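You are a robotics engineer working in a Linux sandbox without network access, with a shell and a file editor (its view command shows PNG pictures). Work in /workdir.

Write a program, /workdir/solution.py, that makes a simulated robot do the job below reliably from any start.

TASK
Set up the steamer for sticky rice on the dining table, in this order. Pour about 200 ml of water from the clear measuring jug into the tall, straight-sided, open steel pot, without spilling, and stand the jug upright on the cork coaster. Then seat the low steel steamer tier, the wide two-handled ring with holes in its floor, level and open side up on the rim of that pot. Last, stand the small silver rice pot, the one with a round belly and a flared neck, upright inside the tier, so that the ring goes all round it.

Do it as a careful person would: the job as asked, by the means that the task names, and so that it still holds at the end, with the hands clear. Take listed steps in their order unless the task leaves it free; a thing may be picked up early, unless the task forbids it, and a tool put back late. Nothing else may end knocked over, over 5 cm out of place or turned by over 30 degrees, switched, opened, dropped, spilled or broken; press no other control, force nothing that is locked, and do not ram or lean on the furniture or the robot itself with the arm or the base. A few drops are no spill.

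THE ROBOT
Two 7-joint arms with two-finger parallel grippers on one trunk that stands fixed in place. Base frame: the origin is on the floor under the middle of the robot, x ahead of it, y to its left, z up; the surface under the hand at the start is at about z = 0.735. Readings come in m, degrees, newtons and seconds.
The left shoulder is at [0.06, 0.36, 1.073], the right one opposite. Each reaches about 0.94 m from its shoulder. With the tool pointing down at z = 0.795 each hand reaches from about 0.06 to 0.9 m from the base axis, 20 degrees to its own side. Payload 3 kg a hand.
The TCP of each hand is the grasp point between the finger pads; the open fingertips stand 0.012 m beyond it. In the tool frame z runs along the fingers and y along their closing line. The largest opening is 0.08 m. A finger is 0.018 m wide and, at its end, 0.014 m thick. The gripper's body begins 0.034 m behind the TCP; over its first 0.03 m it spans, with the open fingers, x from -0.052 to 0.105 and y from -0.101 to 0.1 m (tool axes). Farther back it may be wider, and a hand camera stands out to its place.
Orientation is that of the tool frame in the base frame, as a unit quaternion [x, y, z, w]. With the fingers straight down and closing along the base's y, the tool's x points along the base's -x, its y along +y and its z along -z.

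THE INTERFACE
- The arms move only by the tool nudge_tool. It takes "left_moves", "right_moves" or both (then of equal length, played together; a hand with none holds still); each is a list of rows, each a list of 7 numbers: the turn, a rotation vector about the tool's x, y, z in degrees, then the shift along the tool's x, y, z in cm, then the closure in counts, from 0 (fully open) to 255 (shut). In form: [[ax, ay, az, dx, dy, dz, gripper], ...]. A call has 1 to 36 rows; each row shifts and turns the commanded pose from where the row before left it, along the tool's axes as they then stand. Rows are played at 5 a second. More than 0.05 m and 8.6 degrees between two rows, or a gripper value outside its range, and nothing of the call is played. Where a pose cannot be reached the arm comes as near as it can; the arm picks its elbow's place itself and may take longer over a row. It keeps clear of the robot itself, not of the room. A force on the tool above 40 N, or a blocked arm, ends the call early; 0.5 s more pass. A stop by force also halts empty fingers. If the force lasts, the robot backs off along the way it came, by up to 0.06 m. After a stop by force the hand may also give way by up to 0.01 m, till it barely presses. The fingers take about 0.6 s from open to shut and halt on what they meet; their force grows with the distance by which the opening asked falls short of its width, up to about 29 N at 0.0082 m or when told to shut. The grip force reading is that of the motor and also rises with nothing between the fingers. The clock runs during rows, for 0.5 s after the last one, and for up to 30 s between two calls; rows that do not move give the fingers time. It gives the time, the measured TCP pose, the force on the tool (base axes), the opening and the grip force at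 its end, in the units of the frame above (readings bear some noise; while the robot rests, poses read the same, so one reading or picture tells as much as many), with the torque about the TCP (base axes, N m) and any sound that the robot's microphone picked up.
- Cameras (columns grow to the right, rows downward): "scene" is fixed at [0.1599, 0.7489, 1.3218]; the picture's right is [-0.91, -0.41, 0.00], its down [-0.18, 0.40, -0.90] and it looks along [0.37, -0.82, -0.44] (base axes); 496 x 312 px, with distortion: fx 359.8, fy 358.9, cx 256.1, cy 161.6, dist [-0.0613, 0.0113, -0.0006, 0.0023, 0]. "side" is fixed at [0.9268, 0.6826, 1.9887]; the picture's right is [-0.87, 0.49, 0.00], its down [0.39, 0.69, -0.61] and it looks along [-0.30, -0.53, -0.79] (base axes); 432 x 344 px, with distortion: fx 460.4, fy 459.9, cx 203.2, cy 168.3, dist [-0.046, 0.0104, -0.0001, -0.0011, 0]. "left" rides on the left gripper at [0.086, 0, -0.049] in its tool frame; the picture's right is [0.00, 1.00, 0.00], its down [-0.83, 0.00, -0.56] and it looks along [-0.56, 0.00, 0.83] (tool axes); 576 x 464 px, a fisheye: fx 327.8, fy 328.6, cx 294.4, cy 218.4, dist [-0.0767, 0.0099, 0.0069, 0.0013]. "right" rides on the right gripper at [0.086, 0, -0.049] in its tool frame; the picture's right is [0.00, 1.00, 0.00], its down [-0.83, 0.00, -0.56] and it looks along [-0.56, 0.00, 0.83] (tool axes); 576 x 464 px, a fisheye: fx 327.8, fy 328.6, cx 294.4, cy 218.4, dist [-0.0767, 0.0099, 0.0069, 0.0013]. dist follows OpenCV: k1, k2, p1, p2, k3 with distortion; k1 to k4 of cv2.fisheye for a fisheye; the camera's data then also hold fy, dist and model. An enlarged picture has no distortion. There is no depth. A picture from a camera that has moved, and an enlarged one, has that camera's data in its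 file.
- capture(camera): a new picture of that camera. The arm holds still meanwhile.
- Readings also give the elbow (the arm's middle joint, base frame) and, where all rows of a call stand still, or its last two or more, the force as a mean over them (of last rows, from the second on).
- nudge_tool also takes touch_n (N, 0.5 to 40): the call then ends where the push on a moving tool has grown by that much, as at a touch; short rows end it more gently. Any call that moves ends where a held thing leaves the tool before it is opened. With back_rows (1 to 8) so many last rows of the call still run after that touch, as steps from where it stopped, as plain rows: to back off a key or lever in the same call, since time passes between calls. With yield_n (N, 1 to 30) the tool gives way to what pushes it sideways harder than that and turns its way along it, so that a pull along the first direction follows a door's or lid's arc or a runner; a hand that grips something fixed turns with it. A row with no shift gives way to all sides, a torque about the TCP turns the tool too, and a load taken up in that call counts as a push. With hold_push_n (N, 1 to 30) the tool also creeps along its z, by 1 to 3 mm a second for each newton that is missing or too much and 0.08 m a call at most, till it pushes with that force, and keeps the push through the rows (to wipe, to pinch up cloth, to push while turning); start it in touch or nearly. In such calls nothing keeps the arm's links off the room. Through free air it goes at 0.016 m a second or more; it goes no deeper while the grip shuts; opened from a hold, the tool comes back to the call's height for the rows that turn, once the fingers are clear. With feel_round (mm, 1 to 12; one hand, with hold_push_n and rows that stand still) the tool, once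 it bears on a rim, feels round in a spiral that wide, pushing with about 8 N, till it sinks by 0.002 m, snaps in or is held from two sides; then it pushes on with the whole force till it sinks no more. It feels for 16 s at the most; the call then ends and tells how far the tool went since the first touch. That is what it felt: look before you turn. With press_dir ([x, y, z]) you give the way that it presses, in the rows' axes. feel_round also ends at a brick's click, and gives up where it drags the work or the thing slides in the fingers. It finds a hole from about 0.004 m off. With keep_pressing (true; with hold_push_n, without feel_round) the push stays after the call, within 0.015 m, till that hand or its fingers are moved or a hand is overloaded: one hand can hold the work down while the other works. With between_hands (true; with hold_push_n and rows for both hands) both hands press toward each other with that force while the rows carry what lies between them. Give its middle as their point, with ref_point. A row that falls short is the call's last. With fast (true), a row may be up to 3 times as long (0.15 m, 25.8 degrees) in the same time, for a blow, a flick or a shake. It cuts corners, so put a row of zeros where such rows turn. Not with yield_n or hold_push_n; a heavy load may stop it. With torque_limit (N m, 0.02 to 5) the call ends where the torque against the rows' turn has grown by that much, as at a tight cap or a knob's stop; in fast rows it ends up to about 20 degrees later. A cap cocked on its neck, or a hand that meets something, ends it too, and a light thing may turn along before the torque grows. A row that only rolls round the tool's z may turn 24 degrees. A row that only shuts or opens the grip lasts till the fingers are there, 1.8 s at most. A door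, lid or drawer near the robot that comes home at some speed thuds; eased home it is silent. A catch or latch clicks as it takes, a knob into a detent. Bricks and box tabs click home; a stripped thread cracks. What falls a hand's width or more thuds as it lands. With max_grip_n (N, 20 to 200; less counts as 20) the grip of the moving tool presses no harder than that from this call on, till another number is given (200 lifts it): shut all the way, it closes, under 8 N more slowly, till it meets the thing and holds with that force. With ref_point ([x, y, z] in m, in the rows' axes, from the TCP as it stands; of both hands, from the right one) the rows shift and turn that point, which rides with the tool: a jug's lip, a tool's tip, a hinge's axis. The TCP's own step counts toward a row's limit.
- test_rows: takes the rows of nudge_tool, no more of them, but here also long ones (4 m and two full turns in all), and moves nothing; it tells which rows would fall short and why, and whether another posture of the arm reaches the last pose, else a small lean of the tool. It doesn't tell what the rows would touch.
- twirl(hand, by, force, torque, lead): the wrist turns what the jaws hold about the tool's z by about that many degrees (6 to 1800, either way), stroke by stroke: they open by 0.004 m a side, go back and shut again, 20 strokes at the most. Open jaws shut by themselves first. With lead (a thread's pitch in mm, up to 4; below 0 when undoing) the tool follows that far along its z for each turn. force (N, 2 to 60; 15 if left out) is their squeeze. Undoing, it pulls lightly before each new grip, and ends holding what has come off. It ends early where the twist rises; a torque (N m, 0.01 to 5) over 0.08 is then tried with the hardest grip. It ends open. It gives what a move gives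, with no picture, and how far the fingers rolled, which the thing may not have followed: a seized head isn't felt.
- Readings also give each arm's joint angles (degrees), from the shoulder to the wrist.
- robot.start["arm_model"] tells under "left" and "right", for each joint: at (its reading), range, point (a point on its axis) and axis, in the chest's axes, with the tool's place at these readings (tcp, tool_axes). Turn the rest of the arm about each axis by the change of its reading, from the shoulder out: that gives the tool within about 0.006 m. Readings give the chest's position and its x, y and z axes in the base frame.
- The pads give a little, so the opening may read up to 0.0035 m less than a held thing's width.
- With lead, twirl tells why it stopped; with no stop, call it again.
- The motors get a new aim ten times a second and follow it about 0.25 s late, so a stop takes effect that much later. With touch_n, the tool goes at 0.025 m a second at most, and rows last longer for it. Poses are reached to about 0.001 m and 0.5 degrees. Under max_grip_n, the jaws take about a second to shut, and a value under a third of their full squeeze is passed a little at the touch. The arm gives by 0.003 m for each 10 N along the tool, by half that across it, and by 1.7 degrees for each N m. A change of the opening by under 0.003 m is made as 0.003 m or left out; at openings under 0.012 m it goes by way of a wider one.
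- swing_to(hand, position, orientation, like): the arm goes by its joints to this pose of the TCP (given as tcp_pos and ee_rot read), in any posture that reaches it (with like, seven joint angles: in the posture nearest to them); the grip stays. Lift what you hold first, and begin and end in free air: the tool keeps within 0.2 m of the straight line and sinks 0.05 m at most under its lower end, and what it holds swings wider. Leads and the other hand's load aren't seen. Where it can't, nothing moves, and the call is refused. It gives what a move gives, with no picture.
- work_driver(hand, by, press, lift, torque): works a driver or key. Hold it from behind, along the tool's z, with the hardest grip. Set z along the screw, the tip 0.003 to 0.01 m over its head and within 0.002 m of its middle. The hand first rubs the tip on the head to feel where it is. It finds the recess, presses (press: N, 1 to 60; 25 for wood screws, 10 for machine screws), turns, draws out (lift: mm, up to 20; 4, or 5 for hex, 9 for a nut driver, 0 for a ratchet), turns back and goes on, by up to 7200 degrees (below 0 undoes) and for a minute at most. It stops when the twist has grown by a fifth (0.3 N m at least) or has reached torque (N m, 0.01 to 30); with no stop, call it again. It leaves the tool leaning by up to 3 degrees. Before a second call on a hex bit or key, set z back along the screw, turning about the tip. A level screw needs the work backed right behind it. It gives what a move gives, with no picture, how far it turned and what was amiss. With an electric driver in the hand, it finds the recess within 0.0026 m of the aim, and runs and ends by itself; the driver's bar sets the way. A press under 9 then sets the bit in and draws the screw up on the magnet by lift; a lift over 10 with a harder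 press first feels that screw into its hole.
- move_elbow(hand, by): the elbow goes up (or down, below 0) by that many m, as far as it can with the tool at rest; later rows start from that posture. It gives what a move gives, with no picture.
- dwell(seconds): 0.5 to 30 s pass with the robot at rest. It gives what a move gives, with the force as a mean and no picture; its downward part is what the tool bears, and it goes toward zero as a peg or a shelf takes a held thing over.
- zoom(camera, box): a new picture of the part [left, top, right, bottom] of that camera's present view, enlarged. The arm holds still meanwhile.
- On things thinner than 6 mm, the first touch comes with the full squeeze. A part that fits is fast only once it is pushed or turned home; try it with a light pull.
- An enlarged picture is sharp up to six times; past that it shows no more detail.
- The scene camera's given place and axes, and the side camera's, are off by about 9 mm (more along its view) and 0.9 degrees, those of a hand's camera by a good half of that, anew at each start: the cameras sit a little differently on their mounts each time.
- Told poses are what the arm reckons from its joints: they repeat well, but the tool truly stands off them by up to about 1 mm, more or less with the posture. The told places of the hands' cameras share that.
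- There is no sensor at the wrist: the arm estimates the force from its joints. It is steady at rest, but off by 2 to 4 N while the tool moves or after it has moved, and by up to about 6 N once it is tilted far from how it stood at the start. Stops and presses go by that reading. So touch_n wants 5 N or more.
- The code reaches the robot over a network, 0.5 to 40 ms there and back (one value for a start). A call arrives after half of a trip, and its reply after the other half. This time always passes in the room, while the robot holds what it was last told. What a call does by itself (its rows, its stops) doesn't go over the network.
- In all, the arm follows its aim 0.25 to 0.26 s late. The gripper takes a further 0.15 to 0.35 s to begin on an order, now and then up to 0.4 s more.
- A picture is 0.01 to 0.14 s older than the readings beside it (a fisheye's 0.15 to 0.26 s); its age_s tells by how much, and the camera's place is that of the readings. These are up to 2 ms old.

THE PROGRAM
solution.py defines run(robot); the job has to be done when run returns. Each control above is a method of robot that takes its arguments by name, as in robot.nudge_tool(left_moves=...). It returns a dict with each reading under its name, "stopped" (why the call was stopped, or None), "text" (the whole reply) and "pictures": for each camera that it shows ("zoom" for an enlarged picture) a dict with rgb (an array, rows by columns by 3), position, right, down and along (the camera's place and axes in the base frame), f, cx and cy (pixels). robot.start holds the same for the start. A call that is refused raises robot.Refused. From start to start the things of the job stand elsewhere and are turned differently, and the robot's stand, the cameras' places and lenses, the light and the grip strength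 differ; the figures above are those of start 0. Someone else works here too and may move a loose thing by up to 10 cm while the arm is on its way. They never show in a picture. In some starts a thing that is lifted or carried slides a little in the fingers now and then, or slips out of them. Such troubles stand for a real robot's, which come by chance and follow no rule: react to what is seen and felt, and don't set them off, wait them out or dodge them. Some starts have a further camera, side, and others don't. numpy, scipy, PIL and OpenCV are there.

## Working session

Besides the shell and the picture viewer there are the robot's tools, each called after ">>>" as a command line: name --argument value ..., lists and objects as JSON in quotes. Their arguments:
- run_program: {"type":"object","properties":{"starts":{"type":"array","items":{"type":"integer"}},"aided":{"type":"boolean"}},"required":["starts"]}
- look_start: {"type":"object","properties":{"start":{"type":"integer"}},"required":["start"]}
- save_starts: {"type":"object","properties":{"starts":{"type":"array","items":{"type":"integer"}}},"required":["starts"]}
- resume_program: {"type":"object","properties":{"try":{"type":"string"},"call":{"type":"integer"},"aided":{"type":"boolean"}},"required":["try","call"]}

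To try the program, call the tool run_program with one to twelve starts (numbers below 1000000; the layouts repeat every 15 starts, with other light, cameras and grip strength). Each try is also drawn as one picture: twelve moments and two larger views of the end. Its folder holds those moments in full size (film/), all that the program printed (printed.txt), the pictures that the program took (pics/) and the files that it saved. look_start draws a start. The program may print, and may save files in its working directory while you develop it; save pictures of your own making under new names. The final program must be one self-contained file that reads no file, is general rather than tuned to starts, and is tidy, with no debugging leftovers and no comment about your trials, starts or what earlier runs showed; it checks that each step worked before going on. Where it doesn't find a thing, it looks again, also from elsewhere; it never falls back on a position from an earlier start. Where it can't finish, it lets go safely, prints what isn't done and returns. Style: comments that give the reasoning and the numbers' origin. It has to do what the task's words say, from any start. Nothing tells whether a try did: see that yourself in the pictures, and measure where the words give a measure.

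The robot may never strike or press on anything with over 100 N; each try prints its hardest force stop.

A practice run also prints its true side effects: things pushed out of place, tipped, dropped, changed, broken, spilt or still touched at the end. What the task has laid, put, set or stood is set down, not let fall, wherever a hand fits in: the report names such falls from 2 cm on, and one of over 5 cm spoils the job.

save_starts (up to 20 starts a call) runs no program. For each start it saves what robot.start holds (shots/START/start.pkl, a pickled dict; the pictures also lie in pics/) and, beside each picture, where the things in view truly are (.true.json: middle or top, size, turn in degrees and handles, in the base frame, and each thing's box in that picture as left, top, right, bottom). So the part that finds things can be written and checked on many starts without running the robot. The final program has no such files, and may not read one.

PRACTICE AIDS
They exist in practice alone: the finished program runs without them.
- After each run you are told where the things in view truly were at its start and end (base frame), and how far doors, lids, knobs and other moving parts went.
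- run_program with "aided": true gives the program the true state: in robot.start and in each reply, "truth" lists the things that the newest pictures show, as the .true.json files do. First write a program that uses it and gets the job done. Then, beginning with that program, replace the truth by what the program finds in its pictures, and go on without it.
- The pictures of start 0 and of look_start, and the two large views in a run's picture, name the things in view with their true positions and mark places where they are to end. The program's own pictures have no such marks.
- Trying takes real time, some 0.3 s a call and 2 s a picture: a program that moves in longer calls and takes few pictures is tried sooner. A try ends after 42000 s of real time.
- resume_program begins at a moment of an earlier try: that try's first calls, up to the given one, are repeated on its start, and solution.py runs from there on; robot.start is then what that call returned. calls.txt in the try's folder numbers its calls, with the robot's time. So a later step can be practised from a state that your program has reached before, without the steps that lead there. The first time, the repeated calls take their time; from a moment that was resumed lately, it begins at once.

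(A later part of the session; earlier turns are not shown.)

View /workdir/v/m.png

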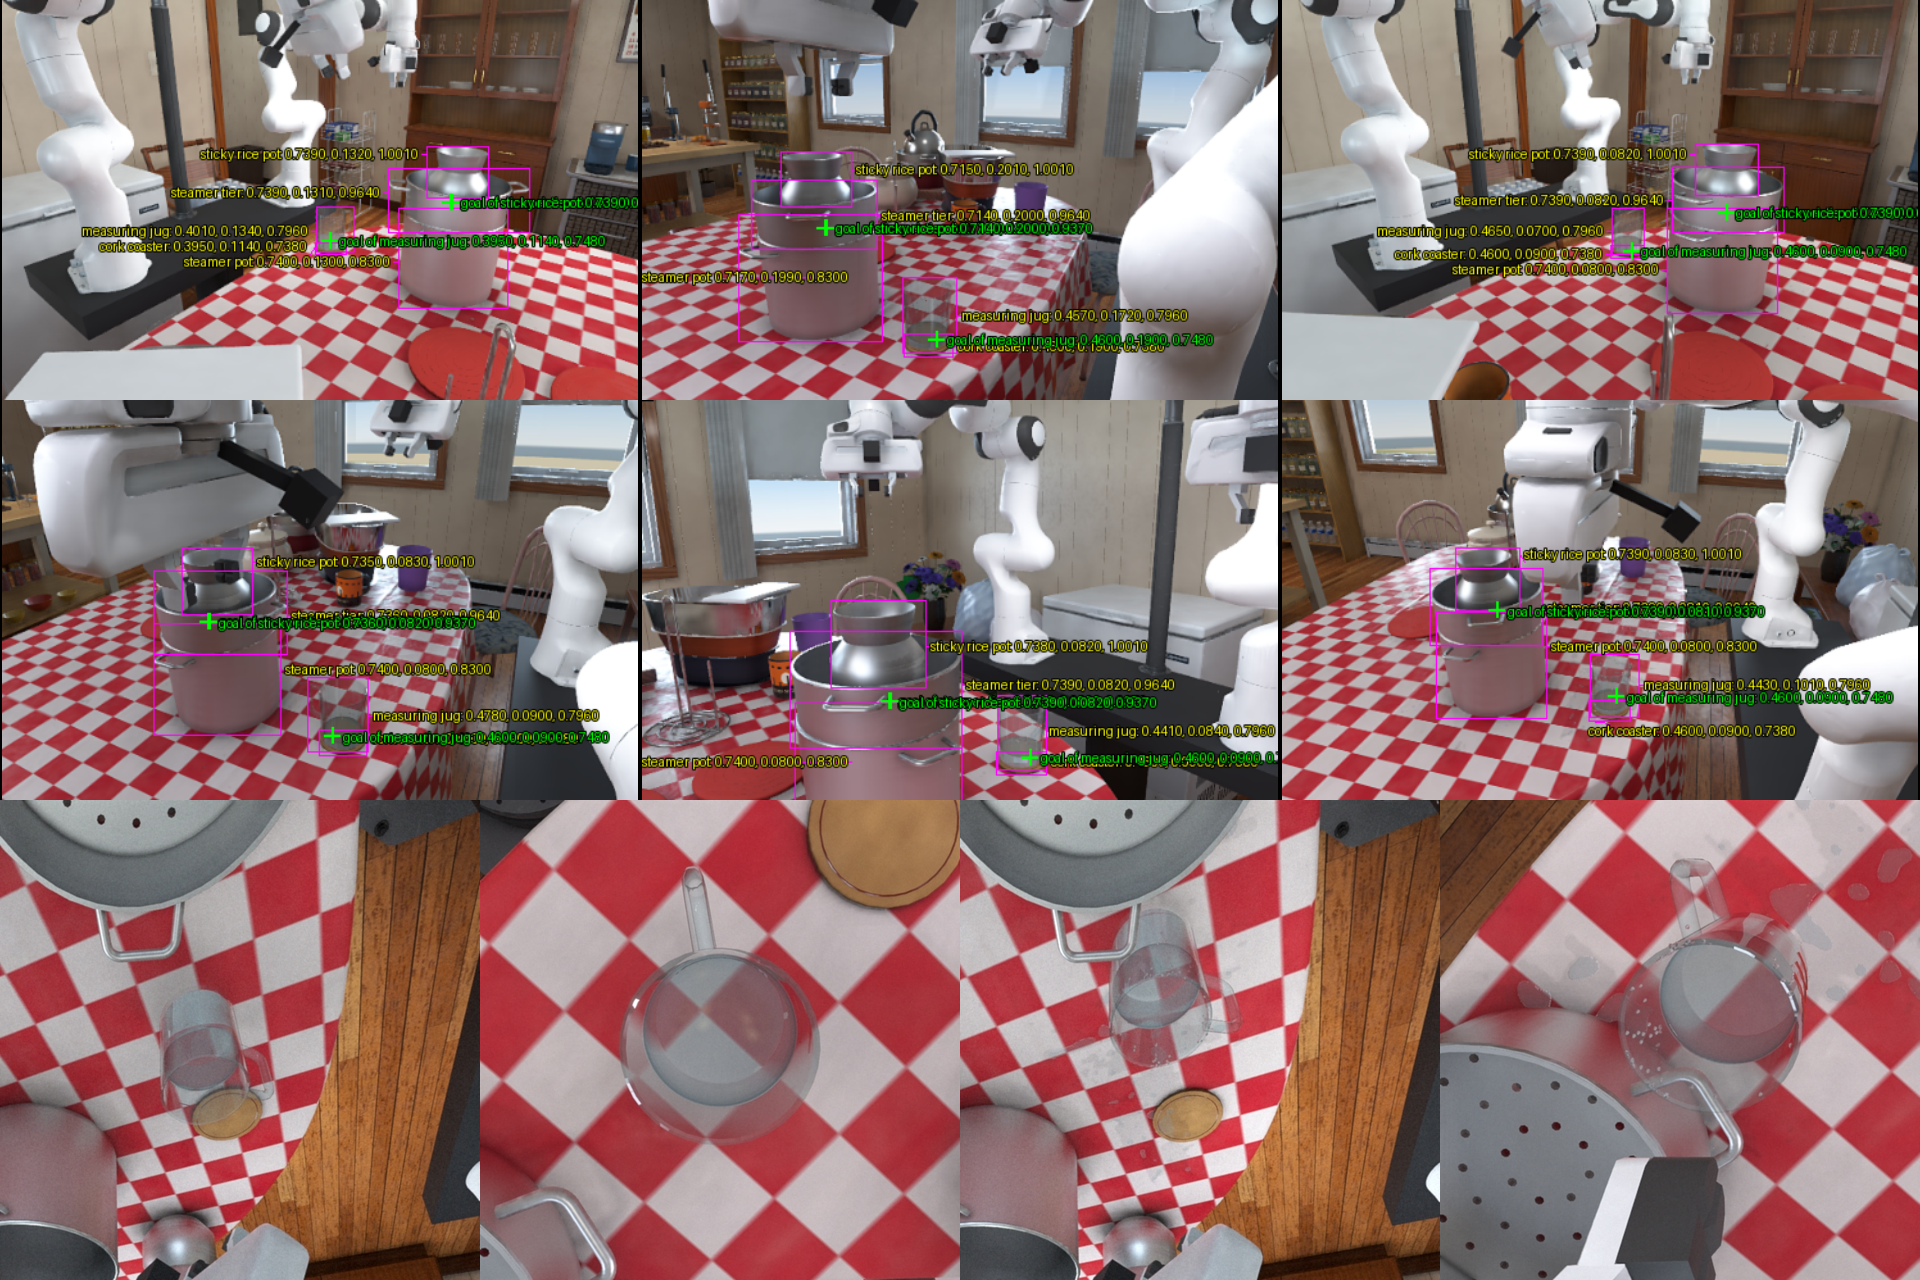

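View /workdir/v/m2.png

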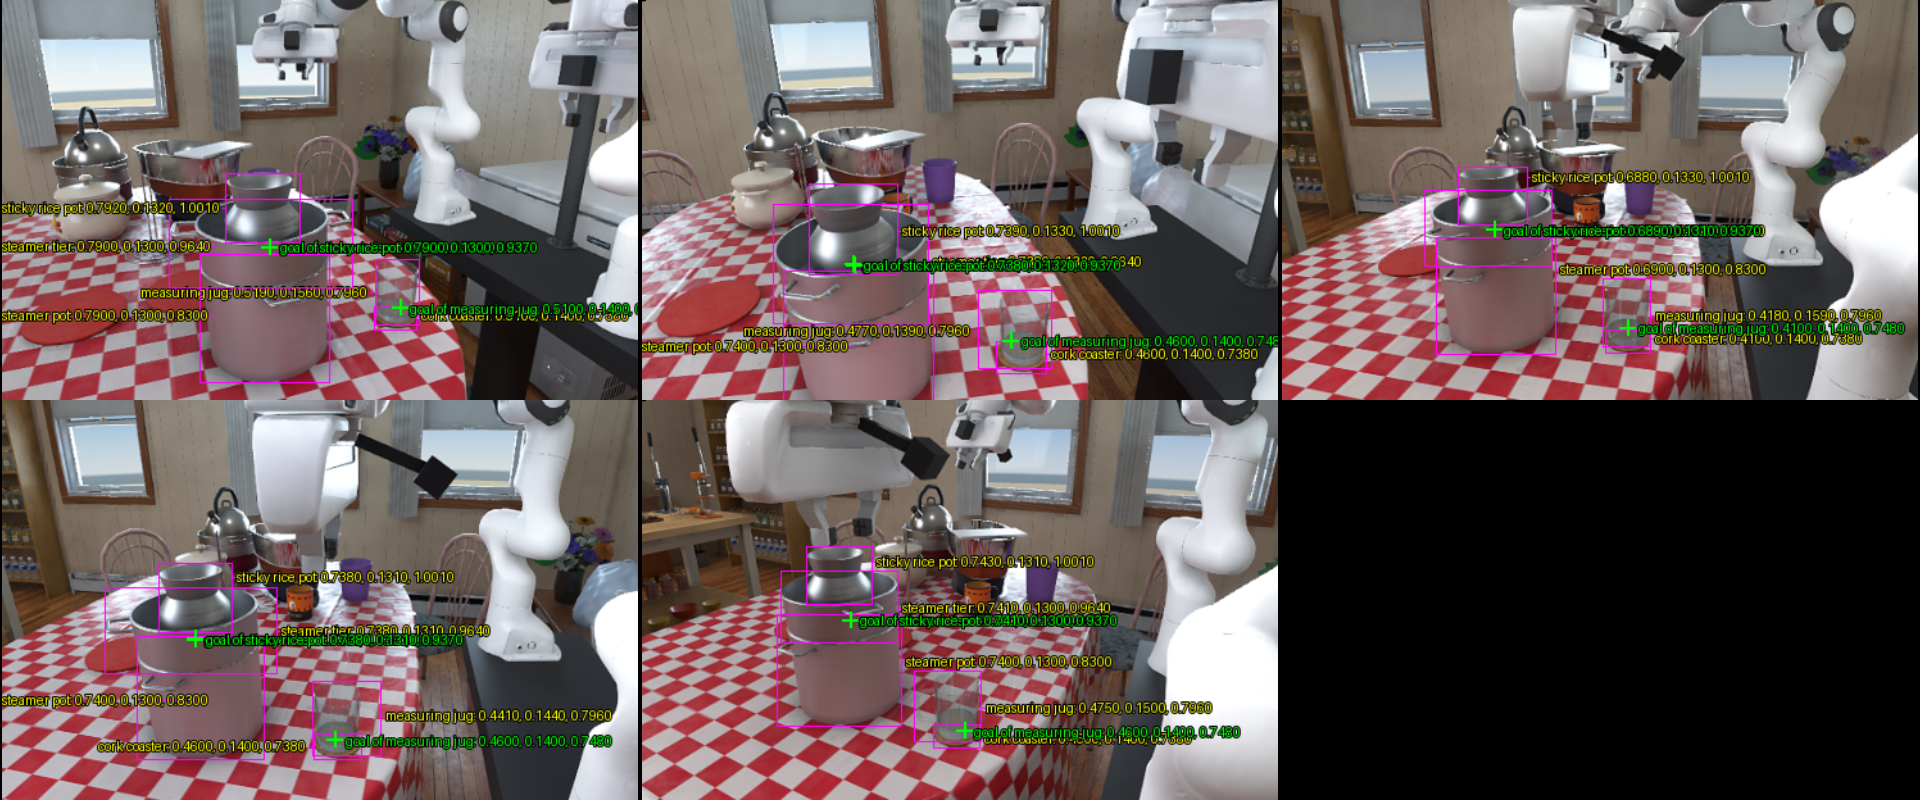

